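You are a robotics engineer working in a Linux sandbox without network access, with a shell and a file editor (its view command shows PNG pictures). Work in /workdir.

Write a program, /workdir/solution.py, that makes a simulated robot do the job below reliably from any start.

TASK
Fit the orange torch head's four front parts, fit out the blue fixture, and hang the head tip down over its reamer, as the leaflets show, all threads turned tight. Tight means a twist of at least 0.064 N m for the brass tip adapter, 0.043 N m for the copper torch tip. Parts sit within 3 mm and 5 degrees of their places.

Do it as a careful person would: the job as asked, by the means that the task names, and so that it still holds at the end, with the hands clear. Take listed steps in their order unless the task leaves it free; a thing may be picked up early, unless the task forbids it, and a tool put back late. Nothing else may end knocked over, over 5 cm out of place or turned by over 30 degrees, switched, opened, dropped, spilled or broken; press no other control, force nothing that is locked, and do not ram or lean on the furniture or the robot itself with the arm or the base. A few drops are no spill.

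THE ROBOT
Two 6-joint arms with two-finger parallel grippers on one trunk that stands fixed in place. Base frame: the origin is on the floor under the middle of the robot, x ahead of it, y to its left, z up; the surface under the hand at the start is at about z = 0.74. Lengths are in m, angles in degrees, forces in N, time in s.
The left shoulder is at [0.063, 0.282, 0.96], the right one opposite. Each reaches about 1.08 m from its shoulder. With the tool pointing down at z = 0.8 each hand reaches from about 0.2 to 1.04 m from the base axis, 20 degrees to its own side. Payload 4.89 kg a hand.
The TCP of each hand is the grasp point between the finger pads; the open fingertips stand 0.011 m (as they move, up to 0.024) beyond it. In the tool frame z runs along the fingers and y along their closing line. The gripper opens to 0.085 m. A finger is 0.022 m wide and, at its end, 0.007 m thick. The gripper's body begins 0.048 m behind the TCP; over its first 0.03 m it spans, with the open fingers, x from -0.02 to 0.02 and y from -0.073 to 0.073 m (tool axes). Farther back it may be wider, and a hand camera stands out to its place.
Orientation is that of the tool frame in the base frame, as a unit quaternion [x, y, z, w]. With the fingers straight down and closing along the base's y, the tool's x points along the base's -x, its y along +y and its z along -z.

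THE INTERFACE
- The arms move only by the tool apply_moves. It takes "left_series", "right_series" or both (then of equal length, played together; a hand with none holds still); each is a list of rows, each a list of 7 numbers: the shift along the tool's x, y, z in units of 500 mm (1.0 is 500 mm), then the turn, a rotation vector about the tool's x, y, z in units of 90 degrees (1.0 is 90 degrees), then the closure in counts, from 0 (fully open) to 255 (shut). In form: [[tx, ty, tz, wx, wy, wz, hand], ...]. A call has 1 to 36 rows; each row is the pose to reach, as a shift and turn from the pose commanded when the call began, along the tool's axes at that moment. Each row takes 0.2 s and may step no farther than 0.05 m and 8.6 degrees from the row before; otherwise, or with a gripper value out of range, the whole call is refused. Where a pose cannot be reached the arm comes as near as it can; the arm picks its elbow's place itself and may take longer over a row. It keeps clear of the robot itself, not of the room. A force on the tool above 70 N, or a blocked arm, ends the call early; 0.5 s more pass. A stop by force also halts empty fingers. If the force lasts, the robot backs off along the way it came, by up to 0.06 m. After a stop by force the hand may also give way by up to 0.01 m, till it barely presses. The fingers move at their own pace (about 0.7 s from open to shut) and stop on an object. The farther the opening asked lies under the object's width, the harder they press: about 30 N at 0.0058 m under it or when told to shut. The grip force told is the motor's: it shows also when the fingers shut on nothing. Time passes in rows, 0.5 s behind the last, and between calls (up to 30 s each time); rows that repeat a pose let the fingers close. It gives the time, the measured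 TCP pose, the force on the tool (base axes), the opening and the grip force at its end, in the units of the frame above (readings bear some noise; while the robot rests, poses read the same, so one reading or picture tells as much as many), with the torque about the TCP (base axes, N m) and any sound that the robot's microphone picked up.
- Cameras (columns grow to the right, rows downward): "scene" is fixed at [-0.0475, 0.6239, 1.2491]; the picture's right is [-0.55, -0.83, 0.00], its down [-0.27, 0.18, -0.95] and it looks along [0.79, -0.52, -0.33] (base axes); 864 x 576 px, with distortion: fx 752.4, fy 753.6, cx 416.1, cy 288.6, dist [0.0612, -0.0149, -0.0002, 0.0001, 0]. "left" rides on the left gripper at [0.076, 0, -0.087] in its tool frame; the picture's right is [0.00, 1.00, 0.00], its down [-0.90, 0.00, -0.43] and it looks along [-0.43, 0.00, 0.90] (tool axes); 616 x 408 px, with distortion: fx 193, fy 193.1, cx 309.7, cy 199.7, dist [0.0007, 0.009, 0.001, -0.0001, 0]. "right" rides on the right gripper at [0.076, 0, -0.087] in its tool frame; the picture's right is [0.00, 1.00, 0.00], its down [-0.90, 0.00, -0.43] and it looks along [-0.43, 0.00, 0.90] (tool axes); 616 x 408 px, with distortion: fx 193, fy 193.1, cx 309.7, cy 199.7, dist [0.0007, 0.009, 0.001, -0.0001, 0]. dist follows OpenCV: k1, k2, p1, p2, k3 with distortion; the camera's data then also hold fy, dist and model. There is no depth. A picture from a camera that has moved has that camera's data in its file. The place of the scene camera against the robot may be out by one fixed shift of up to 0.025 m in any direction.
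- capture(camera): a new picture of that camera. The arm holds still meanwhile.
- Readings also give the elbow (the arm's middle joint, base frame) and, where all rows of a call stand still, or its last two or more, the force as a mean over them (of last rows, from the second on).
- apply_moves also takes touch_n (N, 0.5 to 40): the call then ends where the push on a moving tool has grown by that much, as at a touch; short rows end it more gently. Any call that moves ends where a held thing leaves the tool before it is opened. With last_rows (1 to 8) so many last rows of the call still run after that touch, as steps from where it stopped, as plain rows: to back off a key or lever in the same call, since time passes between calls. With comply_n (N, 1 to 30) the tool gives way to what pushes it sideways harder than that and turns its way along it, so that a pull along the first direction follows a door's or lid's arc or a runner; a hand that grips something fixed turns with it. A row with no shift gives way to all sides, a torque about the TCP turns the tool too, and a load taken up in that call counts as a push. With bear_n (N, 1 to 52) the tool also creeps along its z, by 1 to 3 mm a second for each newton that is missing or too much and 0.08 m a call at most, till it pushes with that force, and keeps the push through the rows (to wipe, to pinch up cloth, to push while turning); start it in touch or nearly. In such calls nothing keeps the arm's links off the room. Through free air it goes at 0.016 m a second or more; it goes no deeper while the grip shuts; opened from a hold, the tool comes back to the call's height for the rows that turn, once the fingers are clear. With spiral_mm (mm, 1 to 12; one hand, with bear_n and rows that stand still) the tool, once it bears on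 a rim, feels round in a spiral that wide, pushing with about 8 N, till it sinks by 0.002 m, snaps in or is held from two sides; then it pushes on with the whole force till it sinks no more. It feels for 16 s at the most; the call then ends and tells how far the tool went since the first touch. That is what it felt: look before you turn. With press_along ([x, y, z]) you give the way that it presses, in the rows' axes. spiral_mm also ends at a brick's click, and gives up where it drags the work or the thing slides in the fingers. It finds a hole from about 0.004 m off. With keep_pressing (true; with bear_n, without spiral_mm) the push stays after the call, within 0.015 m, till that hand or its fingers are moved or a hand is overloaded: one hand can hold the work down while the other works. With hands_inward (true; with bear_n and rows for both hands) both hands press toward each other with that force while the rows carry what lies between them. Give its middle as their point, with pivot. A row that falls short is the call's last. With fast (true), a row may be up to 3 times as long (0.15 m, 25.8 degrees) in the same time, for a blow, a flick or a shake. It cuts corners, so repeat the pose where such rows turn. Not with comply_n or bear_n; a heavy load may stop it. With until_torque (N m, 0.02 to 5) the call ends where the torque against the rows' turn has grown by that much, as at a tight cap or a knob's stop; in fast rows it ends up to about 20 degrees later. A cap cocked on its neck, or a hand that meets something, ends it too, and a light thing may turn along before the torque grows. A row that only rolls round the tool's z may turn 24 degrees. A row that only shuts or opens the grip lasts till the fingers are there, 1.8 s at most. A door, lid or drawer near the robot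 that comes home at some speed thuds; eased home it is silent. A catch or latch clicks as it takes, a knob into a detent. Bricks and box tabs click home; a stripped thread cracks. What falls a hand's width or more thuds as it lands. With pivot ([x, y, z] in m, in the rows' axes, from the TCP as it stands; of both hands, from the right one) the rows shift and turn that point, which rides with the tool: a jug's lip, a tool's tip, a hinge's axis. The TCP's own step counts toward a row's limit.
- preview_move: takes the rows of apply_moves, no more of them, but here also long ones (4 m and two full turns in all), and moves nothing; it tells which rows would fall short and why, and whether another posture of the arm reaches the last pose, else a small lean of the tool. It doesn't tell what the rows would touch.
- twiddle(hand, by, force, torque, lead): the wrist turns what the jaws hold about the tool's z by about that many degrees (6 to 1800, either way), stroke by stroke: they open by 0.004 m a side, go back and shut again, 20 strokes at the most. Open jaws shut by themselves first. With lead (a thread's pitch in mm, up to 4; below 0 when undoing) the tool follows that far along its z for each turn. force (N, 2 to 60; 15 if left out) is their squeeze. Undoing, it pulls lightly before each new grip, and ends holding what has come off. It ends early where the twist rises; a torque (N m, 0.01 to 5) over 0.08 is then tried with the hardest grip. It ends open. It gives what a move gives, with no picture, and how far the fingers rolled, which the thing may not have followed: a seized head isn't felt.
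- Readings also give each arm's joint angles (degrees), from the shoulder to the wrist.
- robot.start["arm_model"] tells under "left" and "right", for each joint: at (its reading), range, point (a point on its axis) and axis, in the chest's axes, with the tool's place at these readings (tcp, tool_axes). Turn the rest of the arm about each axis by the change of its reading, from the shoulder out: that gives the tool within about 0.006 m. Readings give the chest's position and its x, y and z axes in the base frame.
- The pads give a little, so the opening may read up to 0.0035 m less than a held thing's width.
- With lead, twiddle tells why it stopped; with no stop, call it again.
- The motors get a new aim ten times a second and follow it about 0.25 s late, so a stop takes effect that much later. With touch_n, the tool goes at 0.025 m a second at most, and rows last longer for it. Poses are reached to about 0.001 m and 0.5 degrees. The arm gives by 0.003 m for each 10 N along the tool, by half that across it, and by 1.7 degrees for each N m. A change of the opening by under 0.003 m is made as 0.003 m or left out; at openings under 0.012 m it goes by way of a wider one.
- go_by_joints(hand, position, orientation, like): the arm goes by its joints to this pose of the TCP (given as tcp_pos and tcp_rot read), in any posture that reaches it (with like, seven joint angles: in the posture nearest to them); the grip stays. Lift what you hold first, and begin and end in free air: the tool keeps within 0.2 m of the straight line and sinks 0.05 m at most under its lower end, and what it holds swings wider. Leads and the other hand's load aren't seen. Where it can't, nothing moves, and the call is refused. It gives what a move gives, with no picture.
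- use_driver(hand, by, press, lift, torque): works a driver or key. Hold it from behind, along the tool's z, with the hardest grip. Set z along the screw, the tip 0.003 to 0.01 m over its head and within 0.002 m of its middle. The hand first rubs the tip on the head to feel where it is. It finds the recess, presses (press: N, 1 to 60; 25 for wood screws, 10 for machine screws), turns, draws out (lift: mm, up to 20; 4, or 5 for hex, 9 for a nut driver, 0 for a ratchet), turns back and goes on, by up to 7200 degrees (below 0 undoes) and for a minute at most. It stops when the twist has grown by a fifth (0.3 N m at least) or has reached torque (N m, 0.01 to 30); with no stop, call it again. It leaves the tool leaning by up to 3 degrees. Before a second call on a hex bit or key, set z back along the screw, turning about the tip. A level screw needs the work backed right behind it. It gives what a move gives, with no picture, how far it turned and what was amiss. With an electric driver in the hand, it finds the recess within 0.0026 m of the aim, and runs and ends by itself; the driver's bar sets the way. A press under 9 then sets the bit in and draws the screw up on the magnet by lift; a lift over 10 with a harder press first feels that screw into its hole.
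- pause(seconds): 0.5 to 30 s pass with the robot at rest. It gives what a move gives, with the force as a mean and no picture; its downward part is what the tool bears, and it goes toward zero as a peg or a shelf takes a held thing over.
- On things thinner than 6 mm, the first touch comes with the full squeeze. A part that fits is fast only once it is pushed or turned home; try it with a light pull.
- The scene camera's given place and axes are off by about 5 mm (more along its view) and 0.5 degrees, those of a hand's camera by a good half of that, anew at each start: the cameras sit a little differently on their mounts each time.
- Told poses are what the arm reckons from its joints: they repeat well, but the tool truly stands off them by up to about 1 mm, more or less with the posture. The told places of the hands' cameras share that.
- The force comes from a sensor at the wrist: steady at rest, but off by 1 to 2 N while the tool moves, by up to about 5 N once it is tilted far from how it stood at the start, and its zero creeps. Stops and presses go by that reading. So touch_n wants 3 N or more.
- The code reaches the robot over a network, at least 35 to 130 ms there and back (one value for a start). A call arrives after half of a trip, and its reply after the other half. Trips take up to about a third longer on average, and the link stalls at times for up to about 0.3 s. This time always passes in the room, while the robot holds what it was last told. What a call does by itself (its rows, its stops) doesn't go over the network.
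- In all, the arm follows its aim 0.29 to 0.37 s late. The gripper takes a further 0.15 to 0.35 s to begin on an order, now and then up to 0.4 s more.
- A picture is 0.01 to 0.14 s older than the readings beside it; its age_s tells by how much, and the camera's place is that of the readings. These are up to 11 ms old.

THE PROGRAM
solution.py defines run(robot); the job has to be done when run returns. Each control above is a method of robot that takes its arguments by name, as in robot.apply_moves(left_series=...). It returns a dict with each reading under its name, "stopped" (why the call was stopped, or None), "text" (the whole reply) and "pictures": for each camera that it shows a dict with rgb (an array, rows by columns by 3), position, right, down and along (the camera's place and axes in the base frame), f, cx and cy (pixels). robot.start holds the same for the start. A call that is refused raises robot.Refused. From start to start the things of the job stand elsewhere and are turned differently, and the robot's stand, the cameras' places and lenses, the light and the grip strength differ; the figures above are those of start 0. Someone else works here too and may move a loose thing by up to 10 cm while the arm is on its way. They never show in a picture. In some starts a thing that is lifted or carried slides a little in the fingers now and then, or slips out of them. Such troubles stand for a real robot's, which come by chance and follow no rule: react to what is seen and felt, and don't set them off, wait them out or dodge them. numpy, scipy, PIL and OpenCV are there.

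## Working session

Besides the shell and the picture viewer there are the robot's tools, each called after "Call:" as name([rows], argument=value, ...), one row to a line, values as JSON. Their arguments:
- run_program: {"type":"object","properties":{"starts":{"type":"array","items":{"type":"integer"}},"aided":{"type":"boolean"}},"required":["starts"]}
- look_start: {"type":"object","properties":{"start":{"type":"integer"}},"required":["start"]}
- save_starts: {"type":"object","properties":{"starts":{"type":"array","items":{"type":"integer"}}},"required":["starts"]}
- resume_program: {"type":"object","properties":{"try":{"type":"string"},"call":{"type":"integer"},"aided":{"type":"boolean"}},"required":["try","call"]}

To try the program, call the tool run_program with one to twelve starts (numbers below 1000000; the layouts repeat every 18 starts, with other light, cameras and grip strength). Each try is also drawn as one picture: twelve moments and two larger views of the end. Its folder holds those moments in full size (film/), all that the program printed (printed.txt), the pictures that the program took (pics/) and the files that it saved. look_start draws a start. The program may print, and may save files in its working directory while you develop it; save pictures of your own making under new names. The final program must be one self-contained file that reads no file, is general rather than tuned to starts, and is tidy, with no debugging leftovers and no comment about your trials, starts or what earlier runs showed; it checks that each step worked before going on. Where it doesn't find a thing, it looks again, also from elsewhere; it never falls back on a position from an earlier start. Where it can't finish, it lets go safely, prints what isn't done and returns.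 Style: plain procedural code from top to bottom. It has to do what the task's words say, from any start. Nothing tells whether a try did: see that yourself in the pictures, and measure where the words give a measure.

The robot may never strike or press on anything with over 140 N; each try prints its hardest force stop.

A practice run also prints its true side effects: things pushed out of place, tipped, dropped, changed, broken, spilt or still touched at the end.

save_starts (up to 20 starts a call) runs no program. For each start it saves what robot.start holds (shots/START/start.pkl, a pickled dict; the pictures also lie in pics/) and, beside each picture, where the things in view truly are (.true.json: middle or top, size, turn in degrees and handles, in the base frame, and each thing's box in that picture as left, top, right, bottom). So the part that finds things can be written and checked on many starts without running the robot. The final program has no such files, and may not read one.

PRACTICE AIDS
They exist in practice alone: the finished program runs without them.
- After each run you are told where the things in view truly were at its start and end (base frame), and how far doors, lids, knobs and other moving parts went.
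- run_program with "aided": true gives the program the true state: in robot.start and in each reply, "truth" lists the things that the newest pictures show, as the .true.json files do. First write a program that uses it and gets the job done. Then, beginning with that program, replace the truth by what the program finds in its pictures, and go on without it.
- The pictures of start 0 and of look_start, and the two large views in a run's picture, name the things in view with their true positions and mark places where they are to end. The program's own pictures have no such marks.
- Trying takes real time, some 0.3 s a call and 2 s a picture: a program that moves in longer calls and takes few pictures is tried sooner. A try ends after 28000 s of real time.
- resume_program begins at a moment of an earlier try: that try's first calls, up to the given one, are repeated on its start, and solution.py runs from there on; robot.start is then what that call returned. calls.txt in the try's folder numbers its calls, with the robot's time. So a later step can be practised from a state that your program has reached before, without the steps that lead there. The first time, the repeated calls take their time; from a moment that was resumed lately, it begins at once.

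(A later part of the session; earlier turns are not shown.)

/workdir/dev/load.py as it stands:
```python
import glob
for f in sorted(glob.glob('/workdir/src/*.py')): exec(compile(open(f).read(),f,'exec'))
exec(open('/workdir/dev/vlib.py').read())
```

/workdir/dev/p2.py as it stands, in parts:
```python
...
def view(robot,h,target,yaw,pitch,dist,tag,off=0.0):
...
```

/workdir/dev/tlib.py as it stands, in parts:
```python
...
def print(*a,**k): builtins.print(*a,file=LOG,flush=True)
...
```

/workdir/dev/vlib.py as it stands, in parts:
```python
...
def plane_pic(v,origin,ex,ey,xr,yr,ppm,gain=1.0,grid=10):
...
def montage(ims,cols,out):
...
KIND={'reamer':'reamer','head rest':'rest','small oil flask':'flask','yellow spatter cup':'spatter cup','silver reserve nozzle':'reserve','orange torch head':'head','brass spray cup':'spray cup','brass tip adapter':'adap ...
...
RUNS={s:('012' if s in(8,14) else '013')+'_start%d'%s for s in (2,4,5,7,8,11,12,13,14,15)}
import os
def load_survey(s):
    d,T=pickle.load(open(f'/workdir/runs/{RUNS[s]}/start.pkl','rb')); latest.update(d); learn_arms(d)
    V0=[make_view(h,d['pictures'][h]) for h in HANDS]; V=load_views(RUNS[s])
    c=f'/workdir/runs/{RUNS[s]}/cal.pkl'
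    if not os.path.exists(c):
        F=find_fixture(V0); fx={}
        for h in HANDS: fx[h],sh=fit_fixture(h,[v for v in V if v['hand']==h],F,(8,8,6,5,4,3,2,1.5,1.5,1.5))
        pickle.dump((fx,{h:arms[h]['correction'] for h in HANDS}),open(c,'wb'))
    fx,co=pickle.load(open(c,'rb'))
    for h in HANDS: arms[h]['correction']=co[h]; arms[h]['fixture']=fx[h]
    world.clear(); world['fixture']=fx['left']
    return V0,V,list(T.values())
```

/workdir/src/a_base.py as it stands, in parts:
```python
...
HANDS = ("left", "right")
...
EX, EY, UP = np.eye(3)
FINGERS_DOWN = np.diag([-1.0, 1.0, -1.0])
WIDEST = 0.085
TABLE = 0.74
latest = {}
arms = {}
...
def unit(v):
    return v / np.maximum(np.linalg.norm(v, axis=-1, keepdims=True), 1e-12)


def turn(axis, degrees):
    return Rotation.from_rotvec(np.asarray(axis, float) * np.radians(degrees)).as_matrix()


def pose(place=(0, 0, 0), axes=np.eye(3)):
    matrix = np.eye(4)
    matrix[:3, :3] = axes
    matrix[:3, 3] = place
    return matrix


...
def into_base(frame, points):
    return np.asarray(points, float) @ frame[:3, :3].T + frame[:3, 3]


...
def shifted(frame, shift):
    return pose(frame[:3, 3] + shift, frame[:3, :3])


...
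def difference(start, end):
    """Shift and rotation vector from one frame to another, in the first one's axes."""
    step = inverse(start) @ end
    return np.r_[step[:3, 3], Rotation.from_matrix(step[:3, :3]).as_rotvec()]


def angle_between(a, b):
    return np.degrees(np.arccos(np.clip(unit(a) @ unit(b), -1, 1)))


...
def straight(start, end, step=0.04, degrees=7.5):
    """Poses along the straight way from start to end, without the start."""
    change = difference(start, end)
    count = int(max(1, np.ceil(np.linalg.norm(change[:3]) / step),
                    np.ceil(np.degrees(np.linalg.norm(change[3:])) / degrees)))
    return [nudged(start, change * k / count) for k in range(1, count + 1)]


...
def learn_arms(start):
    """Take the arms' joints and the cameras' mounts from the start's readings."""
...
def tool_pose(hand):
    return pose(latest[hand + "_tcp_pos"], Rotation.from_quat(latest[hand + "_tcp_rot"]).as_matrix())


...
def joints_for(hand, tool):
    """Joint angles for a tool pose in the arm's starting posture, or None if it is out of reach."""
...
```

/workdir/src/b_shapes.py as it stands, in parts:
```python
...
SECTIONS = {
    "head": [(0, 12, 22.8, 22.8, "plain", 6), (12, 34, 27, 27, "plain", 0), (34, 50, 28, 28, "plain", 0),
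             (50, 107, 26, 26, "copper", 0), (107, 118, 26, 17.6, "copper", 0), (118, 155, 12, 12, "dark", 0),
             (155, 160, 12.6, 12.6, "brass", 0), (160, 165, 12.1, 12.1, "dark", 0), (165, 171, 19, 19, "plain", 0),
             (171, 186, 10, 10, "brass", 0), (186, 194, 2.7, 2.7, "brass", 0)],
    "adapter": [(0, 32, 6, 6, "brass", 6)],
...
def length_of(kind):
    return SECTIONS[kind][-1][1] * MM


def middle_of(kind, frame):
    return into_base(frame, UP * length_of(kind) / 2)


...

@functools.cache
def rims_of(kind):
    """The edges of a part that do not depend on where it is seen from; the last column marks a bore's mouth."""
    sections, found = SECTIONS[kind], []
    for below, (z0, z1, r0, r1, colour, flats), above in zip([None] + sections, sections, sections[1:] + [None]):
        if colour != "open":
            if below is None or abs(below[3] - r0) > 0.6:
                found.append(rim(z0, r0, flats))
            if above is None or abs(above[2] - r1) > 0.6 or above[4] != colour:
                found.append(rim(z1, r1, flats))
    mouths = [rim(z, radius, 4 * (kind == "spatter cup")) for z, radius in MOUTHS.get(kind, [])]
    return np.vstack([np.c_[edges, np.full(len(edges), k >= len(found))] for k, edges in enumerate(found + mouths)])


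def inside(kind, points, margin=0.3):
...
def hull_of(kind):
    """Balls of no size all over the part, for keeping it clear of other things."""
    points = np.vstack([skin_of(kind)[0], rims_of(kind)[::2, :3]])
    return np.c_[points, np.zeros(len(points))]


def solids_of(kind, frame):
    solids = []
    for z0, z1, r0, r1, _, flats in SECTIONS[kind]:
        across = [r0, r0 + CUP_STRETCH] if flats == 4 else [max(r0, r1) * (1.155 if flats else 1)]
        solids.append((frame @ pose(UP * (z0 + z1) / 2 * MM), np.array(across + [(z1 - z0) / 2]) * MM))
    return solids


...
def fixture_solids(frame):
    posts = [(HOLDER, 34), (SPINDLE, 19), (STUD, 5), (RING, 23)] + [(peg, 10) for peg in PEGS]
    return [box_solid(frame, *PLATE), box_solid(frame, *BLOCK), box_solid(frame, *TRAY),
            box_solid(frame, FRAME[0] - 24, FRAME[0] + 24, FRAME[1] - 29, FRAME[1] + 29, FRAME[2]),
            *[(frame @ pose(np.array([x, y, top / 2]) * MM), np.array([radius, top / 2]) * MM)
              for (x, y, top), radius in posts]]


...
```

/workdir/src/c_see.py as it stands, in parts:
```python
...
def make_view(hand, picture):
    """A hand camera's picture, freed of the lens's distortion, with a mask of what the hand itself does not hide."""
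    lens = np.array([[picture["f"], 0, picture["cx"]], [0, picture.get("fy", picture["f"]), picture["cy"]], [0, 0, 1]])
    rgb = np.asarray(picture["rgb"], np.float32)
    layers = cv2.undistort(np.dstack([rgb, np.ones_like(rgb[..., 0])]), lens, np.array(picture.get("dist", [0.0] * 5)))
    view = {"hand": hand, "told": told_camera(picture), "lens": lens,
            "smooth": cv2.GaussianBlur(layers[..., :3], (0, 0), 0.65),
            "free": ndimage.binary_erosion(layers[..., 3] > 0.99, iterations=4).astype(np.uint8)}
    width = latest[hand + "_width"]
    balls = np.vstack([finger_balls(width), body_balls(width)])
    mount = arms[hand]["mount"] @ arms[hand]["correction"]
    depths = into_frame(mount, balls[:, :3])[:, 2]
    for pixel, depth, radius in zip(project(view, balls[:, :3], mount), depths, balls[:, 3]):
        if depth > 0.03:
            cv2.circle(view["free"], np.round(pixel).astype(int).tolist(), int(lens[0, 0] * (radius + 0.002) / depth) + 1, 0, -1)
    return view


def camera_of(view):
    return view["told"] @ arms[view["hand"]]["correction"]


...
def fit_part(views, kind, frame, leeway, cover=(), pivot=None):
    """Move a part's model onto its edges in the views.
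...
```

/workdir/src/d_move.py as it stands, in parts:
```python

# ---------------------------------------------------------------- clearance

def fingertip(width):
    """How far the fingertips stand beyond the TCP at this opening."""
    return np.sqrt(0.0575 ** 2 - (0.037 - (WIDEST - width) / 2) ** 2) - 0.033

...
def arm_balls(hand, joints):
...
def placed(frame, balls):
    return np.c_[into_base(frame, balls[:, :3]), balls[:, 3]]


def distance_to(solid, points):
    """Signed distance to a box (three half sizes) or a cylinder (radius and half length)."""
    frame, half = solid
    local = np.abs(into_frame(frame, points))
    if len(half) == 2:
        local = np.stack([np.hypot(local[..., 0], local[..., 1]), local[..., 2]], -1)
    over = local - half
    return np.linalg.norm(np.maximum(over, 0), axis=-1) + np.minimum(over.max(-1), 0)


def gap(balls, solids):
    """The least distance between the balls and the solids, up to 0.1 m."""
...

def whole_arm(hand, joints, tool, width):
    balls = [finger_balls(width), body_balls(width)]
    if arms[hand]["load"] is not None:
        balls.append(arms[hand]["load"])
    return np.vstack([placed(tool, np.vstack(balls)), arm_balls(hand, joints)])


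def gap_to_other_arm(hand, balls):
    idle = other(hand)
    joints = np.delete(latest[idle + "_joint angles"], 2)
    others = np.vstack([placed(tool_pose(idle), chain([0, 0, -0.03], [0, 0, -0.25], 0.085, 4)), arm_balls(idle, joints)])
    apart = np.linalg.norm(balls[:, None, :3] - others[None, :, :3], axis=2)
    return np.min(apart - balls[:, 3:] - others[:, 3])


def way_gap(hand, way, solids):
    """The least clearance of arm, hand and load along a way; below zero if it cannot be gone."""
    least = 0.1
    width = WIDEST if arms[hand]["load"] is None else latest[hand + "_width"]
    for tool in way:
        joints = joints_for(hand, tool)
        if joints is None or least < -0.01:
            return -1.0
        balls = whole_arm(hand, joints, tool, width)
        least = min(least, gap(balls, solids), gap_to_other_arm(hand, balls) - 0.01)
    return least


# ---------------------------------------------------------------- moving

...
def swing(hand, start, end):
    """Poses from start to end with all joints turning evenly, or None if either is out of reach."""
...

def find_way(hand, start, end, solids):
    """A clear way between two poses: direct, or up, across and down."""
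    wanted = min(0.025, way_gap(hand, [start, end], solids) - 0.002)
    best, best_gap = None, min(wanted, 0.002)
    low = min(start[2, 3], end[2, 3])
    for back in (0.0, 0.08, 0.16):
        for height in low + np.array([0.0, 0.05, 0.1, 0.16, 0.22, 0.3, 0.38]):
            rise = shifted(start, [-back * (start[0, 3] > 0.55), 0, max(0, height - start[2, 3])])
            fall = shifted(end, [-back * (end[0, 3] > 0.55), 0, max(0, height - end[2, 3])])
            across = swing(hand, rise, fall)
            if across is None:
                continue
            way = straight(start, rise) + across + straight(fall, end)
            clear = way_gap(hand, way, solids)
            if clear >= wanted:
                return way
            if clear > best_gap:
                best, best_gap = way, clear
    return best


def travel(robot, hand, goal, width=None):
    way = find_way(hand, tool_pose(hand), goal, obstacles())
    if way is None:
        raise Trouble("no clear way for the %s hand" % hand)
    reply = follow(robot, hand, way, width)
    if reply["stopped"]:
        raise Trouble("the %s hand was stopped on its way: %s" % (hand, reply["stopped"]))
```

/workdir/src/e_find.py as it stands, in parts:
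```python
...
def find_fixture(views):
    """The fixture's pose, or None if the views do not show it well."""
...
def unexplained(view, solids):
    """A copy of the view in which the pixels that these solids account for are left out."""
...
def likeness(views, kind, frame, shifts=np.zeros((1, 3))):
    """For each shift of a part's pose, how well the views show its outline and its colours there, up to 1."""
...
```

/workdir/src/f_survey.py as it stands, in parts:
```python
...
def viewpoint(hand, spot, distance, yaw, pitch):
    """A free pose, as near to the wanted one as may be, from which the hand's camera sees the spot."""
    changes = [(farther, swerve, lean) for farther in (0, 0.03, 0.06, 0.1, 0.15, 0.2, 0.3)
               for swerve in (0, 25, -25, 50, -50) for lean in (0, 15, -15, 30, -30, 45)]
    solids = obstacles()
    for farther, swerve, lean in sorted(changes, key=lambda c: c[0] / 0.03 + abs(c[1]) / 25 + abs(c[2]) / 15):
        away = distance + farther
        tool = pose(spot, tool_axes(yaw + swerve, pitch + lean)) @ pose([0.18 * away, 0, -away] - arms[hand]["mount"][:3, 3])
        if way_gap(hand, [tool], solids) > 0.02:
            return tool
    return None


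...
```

View /workdir/v/a.png

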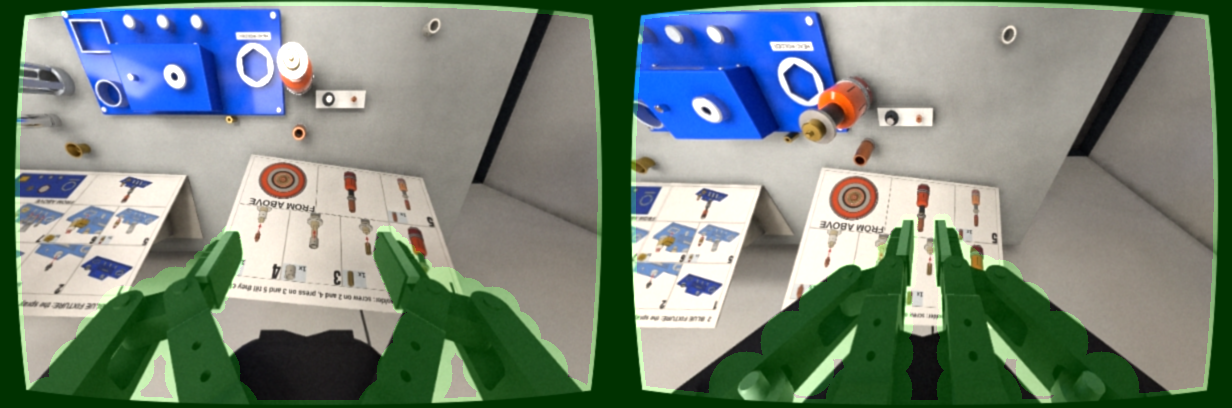

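Call:
run_program(starts=[2,4,12,15])

```text
start 2: the program ran to its end; ended at 70 s after 30 calls; force stops 0; side effects: none; picture: runs/014_start2/film.png
truly, at the start (base frame, m): reamer middle [0.785, 0.127, 0.753], turned -25.0 degrees; head rest middle [0.858, -0.44, 0.8], turned -8.0 degrees; small oil flask middle [0.899, -0.06, 0.786], turned -60.0 degrees; yellow spatter cup middle [0.868, -0.203, 0.757], turned -42.0 degrees; silver reserve nozzle middle [0.591, -0.387, 0.776], turned 68.0 degrees; silver reserve nozzle middle [0.686, -0.503, 0.776], turned -92.0 degrees; silver reserve nozzle middle [0.77, -0.446, 0.776], turned -48.0 degrees; orange torch head middle [0.725, 0.035, 0.853], turned -90.0 degrees; brass spray cup middle [0.59, -0.1, 0.753], turned -118.0 degrees; brass tip adapter middle [0.581, -0.189, 0.756], turned -63.0 degrees; white gas diffuser middle [0.848, -0.001, 0.751], turned 6.0 degrees; copper torch tip middle [0.81, 0.151, 0.745], turned 11.0 degrees; copper torch nozzle middle [0.624, -0.008, 0.776], turned 140.0 degrees
truly, at the end (base frame, m): reamer middle [0.785, 0.127, 0.753], turned -25.0 degrees; head rest middle [0.858, -0.44, 0.8], turned -8.0 degrees; small oil flask middle [0.899, -0.06, 0.786], turned -60.0 degrees; yellow spatter cup middle [0.868, -0.203, 0.757], turned -42.0 degrees; silver reserve nozzle middle [0.591, -0.387, 0.776], turned 68.0 degrees; silver reserve nozzle middle [0.686, -0.503, 0.776], turned -92.0 degrees; silver reserve nozzle middle [0.77, -0.446, 0.776], turned -48.0 degrees; orange torch head middle [0.725, 0.035, 0.853], turned -90.0 degrees; brass spray cup middle [0.59, -0.1, 0.753], turned -118.0 degrees; brass tip adapter middle [0.581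, -0.189, 0.756], turned -63.0 degrees; white gas diffuser middle [0.848, -0.001, 0.751], turned 6.0 degrees; copper torch tip middle [0.868, 0.103, 0.745], turned 9.0 degrees; copper torch nozzle middle [0.624, -0.008, 0.776], turned 140.0 degrees; torch head leaflet middle [1.009, 0.221, 0.873], turned -87.0 degrees

start 4: the program ran to its end; ended at 68 s after 32 calls; force stops 0; side effects: none; picture: runs/014_start4/film.png
truly, at the start (base frame, m): reamer middle [0.736, 0.17, 0.759], turned 121.0 degrees; head rest middle [0.692, -0.02, 0.8], turned -121.0 degrees; small oil flask middle [0.443, -0.07, 0.786], turned 172.0 degrees; yellow spatter cup middle [0.469, -0.304, 0.757], turned 91.0 degrees; silver reserve nozzle middle [0.615, -0.382, 0.776], turned 2.0 degrees; silver reserve nozzle middle [0.565, -0.348, 0.776], turned 2.0 degrees; silver reserve nozzle middle [0.698, -0.29, 0.776], turned -133.0 degrees; orange torch head middle [0.478, 0.287, 0.766], turned 39.0 degrees; brass spray cup middle [0.474, -0.224, 0.753], turned -166.0 degrees; brass tip adapter middle [0.443, 0.328, 0.746], turned 105.0 degrees; white gas diffuser middle [0.424, 0.025, 0.751], turned -92.0 degrees; copper torch tip middle [0.63, 0.325, 0.766], turned -90.0 degrees; copper torch nozzle middle [0.724, 0.229, 0.776], turned 54.0 degrees; fixture leaflet middle [0.864, -0.34, 0.873], turned -94.0 degrees; torch head leaflet middle [0.876, 0.341, 0.873], turned -92.0 degrees
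truly, at the end (base frame, m): reamer middle [0.736, 0.17, 0.759], turned 121.0 degrees; head rest middle [0.692, -0.02, 0.8], turned -121.0 degrees; small oil flask middle [0.443, -0.07, 0.786], turned 172.0 degrees; yellow spatter cup middle [0.469, -0.304, 0.757], turned 91.0 degrees; silver reserve nozzle middle [0.615, -0.382, 0.776], turned 2.0 degrees; silver reserve nozzle middle [0.565, -0.348, 0.776], turned 2.0 degrees; orange torch head middle [0.478, 0.287, 0.766], turned 39.0 degrees; brass spray cup middle [0.474, -0.224, 0.753], turned -166.0 degrees; brass tip adapter middle [0.443, 0.328, 0.746], turned 105.0 degrees; white gas diffuser middle [0.424, 0.025, 0.751], turned -92.0 degrees; copper torch tip middle [0.63, 0.325, 0.766], turned -90.0 degrees; copper torch nozzle middle [0.724, 0.229, 0.776], turned 54.0 degrees; torch head leaflet middle [0.876, 0.341, 0.873], turned -92.0 degrees

start 12: the program ran to its end; ended at 68 s after 30 calls; force stops 0; side effects: none; picture: runs/014_start12/film.png
truly, at the start (base frame, m): reamer middle [0.821, 0.227, 0.752], turned 24.0 degrees; head rest middle [0.568, -0.106, 0.8], turned -55.0 degrees; small oil flask middle [0.828, -0.344, 0.786], turned 178.0 degrees; yellow spatter cup middle [0.617, -0.428, 0.757], turned 172.0 degrees; silver reserve nozzle middle [0.756, -0.294, 0.776], turned 147.0 degrees; silver reserve nozzle middle [0.666, -0.018, 0.776], turned 146.0 degrees; silver reserve nozzle middle [0.577, -0.234, 0.776], turned 54.0 degrees; orange torch head middle [0.775, 0.135, 0.853], turned -90.0 degrees; brass spray cup middle [0.698, -0.426, 0.753], turned -70.0 degrees; brass tip adapter middle [0.96, 0.05, 0.756], turned 154.0 degrees; white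 gas diffuser middle [0.891, 0.216, 0.751], turned 105.0 degrees; copper torch tip middle [0.809, 0.36, 0.754], turned 18.0 degrees; copper torch nozzle middle [0.608, 0.188, 0.776], turned 166.0 degrees
truly, at the end (base frame, m): reamer middle [0.821, 0.227, 0.752], turned 24.0 degrees; head rest middle [0.568, -0.106, 0.8], turned -55.0 degrees; small oil flask middle [0.828, -0.344, 0.786], turned 178.0 degrees; yellow spatter cup middle [0.617, -0.428, 0.757], turned 172.0 degrees; silver reserve nozzle middle [0.756, -0.294, 0.776], turned 147.0 degrees; silver reserve nozzle middle [0.666, -0.018, 0.776], turned 146.0 degrees; silver reserve nozzle middle [0.577, -0.234, 0.776], turned 54.0 degrees; orange torch head middle [0.775, 0.135, 0.853], turned -90.0 degrees; brass spray cup middle [0.698, -0.426, 0.753], turned -70.0 degrees; brass tip adapter middle [0.96, 0.05, 0.756], turned 154.0 degrees; white gas diffuser middle [0.891, 0.216, 0.751], turned 105.0 degrees; copper torch tip middle [0.809, 0.36, 0.754], turned 18.0 degrees; copper torch nozzle middle [0.608, 0.188, 0.776], turned 166.0 degrees; torch head leaflet middle [1.07, 0.329, 0.873], turned -103.0 degrees

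start 15: the program crashed; ended at 11 s after 4 calls; force stops 1, the hardest at 76 N; side effects: none; picture: runs/014_start15/film.png
truly, at the start (base frame, m): reamer middle [0.583, 0.15, 0.759], turned 66.0 degrees; head rest middle [0.739, -0.245, 0.8], turned -6.0 degrees; small oil flask middle [0.465, -0.375, 0.786], turned -37.0 degrees; yellow spatter cup middle [0.483, -0.265, 0.757], turned 126.0 degrees; silver reserve nozzle middle [0.666, -0.431, 0.776], turned 20.0 degrees; silver reserve nozzle middle [0.731, -0.496, 0.776], turned 64.0 degrees; silver reserve nozzle middle [0.555, -0.505, 0.776], turned -33.0 degrees; orange torch head middle [0.625, 0.035, 0.853], turned -90.0 degrees; brass spray cup middle [0.744, -0.17, 0.753], turned -153.0 degrees; brass tip adapter middle [0.496, 0.076, 0.756], turned 136.0 degrees; white gas diffuser middle [0.635, 0.215, 0.751], turned -98.0 degrees; copper torch tip middle [0.711, 0.235, 0.745], turned -75.0 degrees; copper torch nozzle middle [0.647, 0.308, 0.776], turned 17.0 degrees; torch head leaflet middle [0.881, 0.205, 0.873], turned -89.0 degrees
truly, at the end (base frame, m): reamer middle [0.583, 0.15, 0.759], turned 66.0 degrees; head rest middle [0.739, -0.245, 0.8], turned -6.0 degrees; small oil flask middle [0.465, -0.375, 0.786], turned -37.0 degrees; yellow spatter cup middle [0.483, -0.265, 0.757], turned 126.0 degrees; silver reserve nozzle middle [0.666, -0.431, 0.776], turned 20.0 degrees; silver reserve nozzle middle [0.731, -0.496, 0.776], turned 64.0 degrees; silver reserve nozzle middle [0.555, -0.505, 0.776], turned -33.0 degrees; orange torch head middle [0.626, 0.0, 0.856], turned -90.0 degrees; brass spray cup middle [0.744, -0.17, 0.753], turned -153.0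 degrees; brass tip adapter middle [0.496, 0.076, 0.756], turned 136.0 degrees; white gas diffuser middle [0.635, 0.215, 0.751], turned -98.0 degrees; copper torch tip middle [0.711, 0.235, 0.745], turned -75.0 degrees; copper torch nozzle middle [0.647, 0.308, 0.776], turned 17.0 degrees; torch head leaflet middle [0.881, 0.205, 0.873], turned -89.0 degrees
Traceback (most recent call last):
  File "solution.py", line 1020, in run
    for yaw,pitch in ((100,-10),(-100,-10),(0,10)): look_at(robot,h,into_base(F,[0,-.12,0.02]),0.25,yaw,pitch)
                                                    ~~~~~~~^^^^^^^^^^^^^^^^^^^^^^^^^^^^^^^^^^^^^^^^^^^^^^^^^^^
  File "solution.py", line 968, in look_at
    travel(robot, hand, tool, 0.014)
    ~~~~~~^^^^^^^^^^^^^^^^^^^^^^^^^^
  File "solution.py", line 740, in travel
    raise Trouble("the %s hand was stopped on its way: %s" % (hand, reply["stopped"]))
<run_path>.Trouble: the left hand was stopped on its way: stopped in row 16 (left hand): the force on the tool passed its limit at 76 N (the readings are from after the stop); the commanded pose is now the measured one
```

View /workdir/runs/014_start15/film.png

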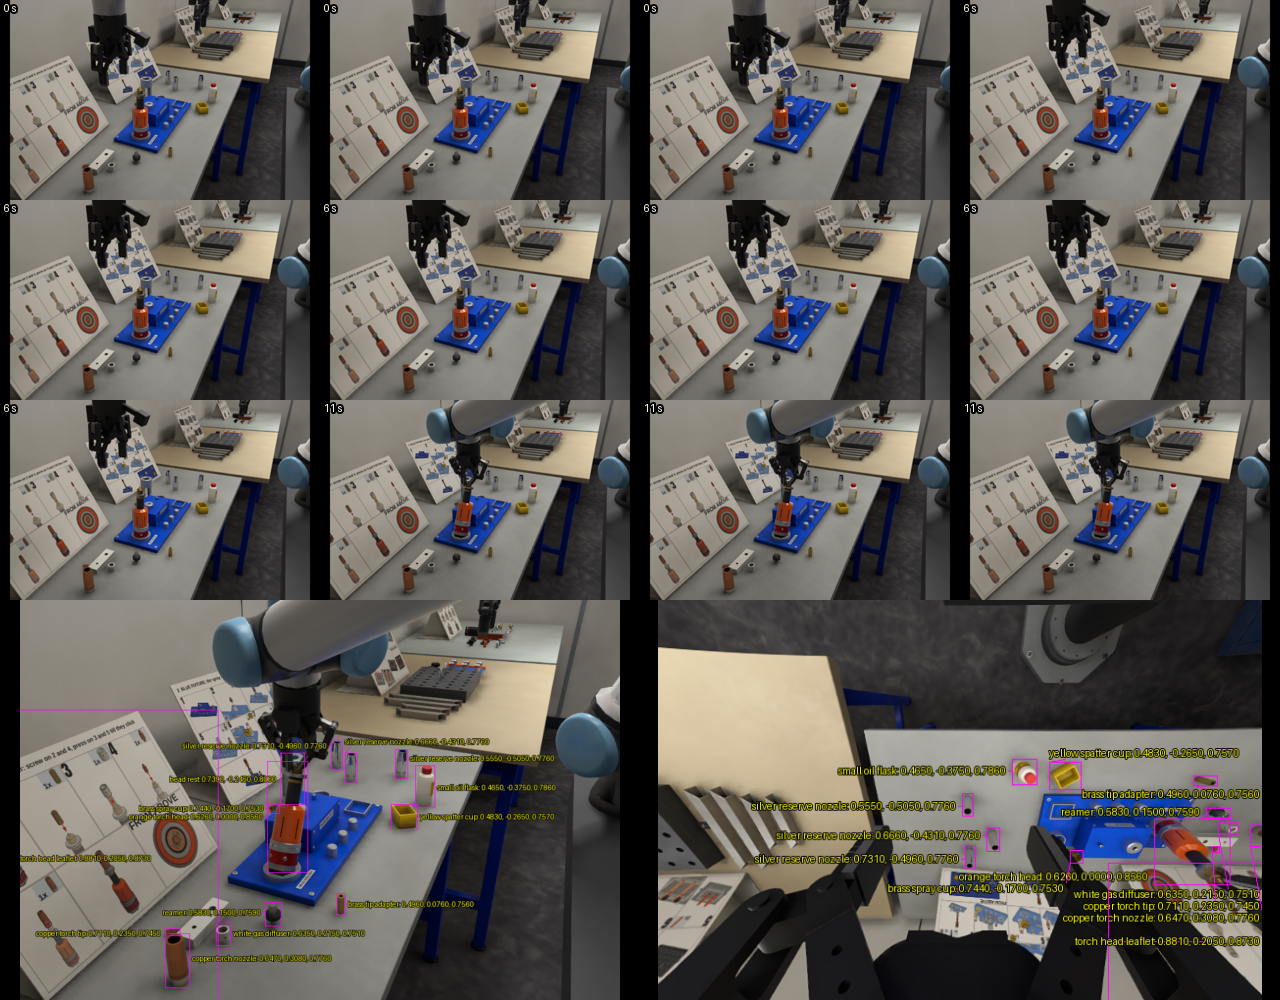

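```bash
cd /workdir && cat runs/014_start15/calls.txt; cat > /tmp/t4.py <<'EOF'
exec(open('/workdir/dev/load.py').read())
d,T=pickle.load(open('/workdir/runs/014_start15/start.pkl','rb')); latest.update(d); learn_arms(d)
print(d['left_tcp_pos'],T['orange torch head'])
F=find_fixture([make_view(h,d['pictures'][h]) for h in HANDS]); print(F)
S=[(F@pose([0.1,0,-.1]),np.array([0.35,1,0.1]))]+fixture_solids(F)
H=solids_of('head',pose(T['orange torch head']['centre']-UP*.097)); S+=H
obstacles=lambda:S
P=pose([.4,-.52,1.12],FINGERS_DOWN); latest['right_tcp_pos']=P[:3,3]; latest['right_joint angles']=np.insert(joints_for('right',P),2,0)
G=viewpoint('left',into_base(F,[0,-.12,0.02]),0.25,100,-10); A=tool_pose('left'); A[2,3]=1.1
for k,t in enumerate(find_way('left',A,G,S)): print(k+1,t[:3,3].round(3),joints_for('left',t).round(),round(gap(whole_arm('left',joints_for('left',t),t,WIDEST),H),3),round(gap(whole_arm('left',joints_for('left',t),t,.014),H),3))
EOF
python /tmp/t4.py
```

```text
1 2.8 s apply_moves
2 3.8 s apply_moves
3 6.2 s apply_moves
4 10.9 s apply_moves
[0.605, 0.209, 1.0536] {'name': 'orange torch head', 'centre': [0.625, 0.035, 0.853], 'size': [0.056, 0.056, 0.194], 'yaw': -90.0, 'tilt': 0, 'foot_top_z': [0.756, 0.95]}
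[[ 1.      0.0008 -0.      0.6241]
 [-0.0008  1.     -0.0002  0.0359]
 [ 0.      0.0002  1.      0.7388]
 [ 0.      0.      0.      1.    ]]
1 [0.605 0.209 1.1  ] [ 8. 11. 85. 95. 90.  8.] 0.1 0.1
2 [0.611 0.193 1.088] [ 9. 12. 85. 97. 89. 16.] 0.1 0.1
3 [0.616 0.177 1.075] [10. 14. 85. 99. 89. 25.] 0.1 0.1
4 [0.621 0.16  1.063] [ 12.  15.  85. 101.  88.  33.] 0.1 0.1
5 [0.624 0.144 1.05 ] [ 13.  17.  85. 103.  88.  42.] 0.1 0.1
6 [0.627 0.127 1.037] [ 14.  18.  85. 105.  87.  50.] 0.093 0.096
7 [0.629 0.11  1.024] [ 15.  19.  85. 107.  86.  58.] 0.078 0.075
8 [0.63  0.093 1.01 ] [ 17.  21.  85. 109.  86.  67.] 0.065 0.054
9 [0.63  0.076 0.997] [ 18.  22.  86. 111.  85.  75.] 0.054 0.034
10 [0.63  0.059 0.983] [ 19.  24.  86. 113.  85.  84.] 0.046 0.015
11 [0.628 0.042 0.97 ] [ 20.  25.  86. 115.  84.  92.] 0.035 0.003
12 [0.626 0.024 0.956] [ 21.  27.  86. 117.  84. 100.] 0.025 -0.006
13 [0.623 0.007 0.942] [ 23.  28.  86. 119.  83. 109.] 0.028 0.002
14 [ 0.619 -0.009  0.928] [ 24.  30.  86. 121.  82. 117.] 0.029 0.012
15 [ 0.614 -0.026  0.914] [ 25.  31.  86. 123.  82. 126.] 0.029 0.017
16 [ 0.614 -0.026  0.914] [ 25.  31.  86. 123.  82. 126.] 0.029 0.017
```

```bash
cd /workdir
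python - <<'EOF'
s=open('src/c_see.py').read()
s=s.replace('''    width = latest[hand + "_width"]
    balls = np.vstack([finger''','''    view["free"][int(lens[1, 2] + 0.61 * lens[1, 1]):] = 0
    width = latest[hand + "_width"]
    balls = np.vstack([finger''')
open('src/c_see.py','w').write(s)
s=open('src/d_move.py').read()
a=s.index('def whole_arm'); b=s.index('def gap_to_other_arm')
s=s[:a]+'''@functools.cache
def hand_balls(*widths):
    return np.vstack([balls(width) for width in widths for balls in (finger_balls, body_balls)])


def travelling_balls(hand):
    """The hand with its load or, if empty, at any opening."""
    load = arms[hand]["load"]
    if load is None:
        return hand_balls(0, WIDEST / 2, WIDEST)
    return np.vstack([hand_balls(round(latest[hand + "_width"], 3)), placed(load["seat"], hull_of(load["kind"]))])


'''+s[b:]
a=s.index('def way_gap'); b=s.index('# ---------------------------------------------------------------- moving')
s=s[:a]+'''def gap_at(hand, tool, balls, solids):
    """The clearance of the arm and of balls that ride on the tool; below zero if the pose is out of reach."""
    joints = joints_for(hand, tool)
    if joints is None:
        return -1.0
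    arm, balls = arm_balls(hand, joints), placed(tool, balls)
    return min(gap(balls, solids), gap(arm, solids) - 0.01, gap(np.vstack([arm[-16:], balls[::5]]), [TRUNK]),
               gap_to_other_arm(hand, np.vstack([arm, balls[::5]])) - 0.02)


'''+s[b:]
a=s.index('def find_way'); b=s.index('def travel(')
s=s[:a]+'''def find_way(hand, start, end, solids):
    """A clear way between two poses: up, across above the loose things, and down."""
    balls = travelling_balls(hand)
    ends = [(tool, gap_at(hand, tool, balls, solids)) for tool in (start, end)]
    least = min(0.004, ends[0][1] - 0.001, ends[1][1] - 0.001)
    far = np.linalg.norm((end - start)[:2, 3]) > 0.03
    best, best_cost = None, np.inf
    for back in (0.0, 0.08, 0.16):
        for clearance in (0.0, 0.07, 0.135, 0.19, 0.25, 0.3, 0.36, 0.44)[2 * far:]:
            rise, fall = (shifted(tool, [-back * (tool[0, 3] > 0.55), 0, max(0, TABLE + clearance - lowest(tool, balls))])
                          for tool in (start, end))
            across = swing(hand, rise, fall)
            if across is None:
                continue
            way = straight(start, rise) + across + straight(fall, end)
            cost = plain = 0.01 * len(way)
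            for tool in way:
                clear = gap_at(hand, tool, balls, solids)
                wanted = min(0.03, *(there + 0.2 * np.linalg.norm(difference(tool, near) * [1, 1, 1, 0.1, 0.1, 0.1])
                                     for near, there in ends))
                cost += np.inf if clear < least else max(0, wanted - clear) / max(clear, 0.002)
                if cost >= best_cost:
                    break
            if cost < plain + 0.2:
                return way
            if cost < best_cost:
                best, best_cost = way, cost
    return best


'''+s[b:]
s=s.replace('''def distance_to(''','''def lowest(frame, balls):
    return np.min(into_base(frame, balls[:, :3])[:, 2] - balls[:, 3])


def distance_to(''')
s=s.replace('''# ---------------------------------------------------------------- clearance
''','''# ---------------------------------------------------------------- clearance

TRUNK = (pose([0, 0, 0.6]), np.array([0.11, 0.6]))

''')
open('src/d_move.py','w').write(s)
s=open('src/f_survey.py').read()
s=s.replace('way_gap(hand, [tool], solids) > 0.02','gap_at(hand, tool, travelling_balls(hand), solids) > 0.02')
open('src/f_survey.py','w').write(s)
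s=open('dev/vlib.py').read()
s=s.replace("import os\n","import os\nRUNS2={102:'014_start2',104:'014_start4',112:'014_start12'}\n").replace("def load_survey(s):\n","def load_survey(s):\n    RUNS={**globals()['RUNS'],**RUNS2}\n")
open('dev/vlib.py','w').write(s)
EOF
cat > /tmp/t3.py <<'EOF'
exec(open('/workdir/dev/load.py').read())
ims=[]
for s,k,tilt,yaw in ((102,'reamer',110,49),(112,'reamer',90,114),(102,'tip',90,100)):
    V0,V,T=load_survey(s)
    t=[t for t in T if KIND.get(t['name'])==k][0]
    R=turn(UP,yaw+90)@turn(EX,tilt); F=pose(t['centre']-R[:,2]*length_of(k)/2-UP*.001,R)
    W=[unexplained(v,[]) for v in V if v['tag'] in('reamer',)]
    for G in (F@pose([0,0,length_of(k)],turn(EY,180)),F):
        G,sh=fit_part(W,k,G,[.002,.002,.001,.03,.03,.15]); print(s,k,round(sh,2),likeness(W,k,G).round(2),[likeness([v],k,G).round(2)[0].item() for v in W],middle_of(k,G),angle_between(G[:3,2],UP))
    for v in W:
        eye=camera_of(v)[:3,3]-middle_of(k,G); ex=unit(np.cross(G[:3,2],eye))
        im=plane_pic(v,G[:3,3],ex,G[:3,2],(-16,16),(-6,43),9,1.3,5); d=ImageDraw.Draw(im)
        d.text((150,20),'%d mm %d deg'%(np.linalg.norm(eye)*1000,angle_between(eye,G[:3,2])),fill=(255,0,0))
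        for z0,z1,r0,r1,*_ in SECTIONS[k]:
            for sg in(-1,1): d.line([((16+sg*r0)*9,(43-z0)*9),((16+sg*r1)*9,(43-z1)*9)],fill=(255,0,0))
        ims.append(im)
montage(ims,5,'/workdir/v/a.png')
EOF
python /tmp/t3.py
```

```text
102 reamer 0.27 [0.23] [0.25, 0.18, 0.2, 0.2, 0.2] [0.784  0.126  0.7526] 68.37711110735765
102 reamer 0.41 [0.33] [0.31, 0.3, 0.28, 0.28, 0.31] [0.7849 0.1271 0.7524] 109.84656384668057
112 reamer 0.42 [0.3] [0.25, 0.24, 0.28, 0.27, 0.31] [0.8217 0.2254 0.7515] 90.92572052626187
112 reamer 0.49 [0.34] [0.33, 0.27, 0.26, 0.29, 0.39] [0.8209 0.2274 0.7517] 90.12359884185426
102 tip 0.32 [0.14] [0.12, 0.3, 0.31, 0.0, 0.0] [0.811  0.1502 0.7433] 89.74336818057095
102 tip 0.34 [0.16] [0.36, 0.23, 0.27, 0.0, 0.0] [0.8088 0.1497 0.7434] 89.70816674861719
(1440, 1323)
```

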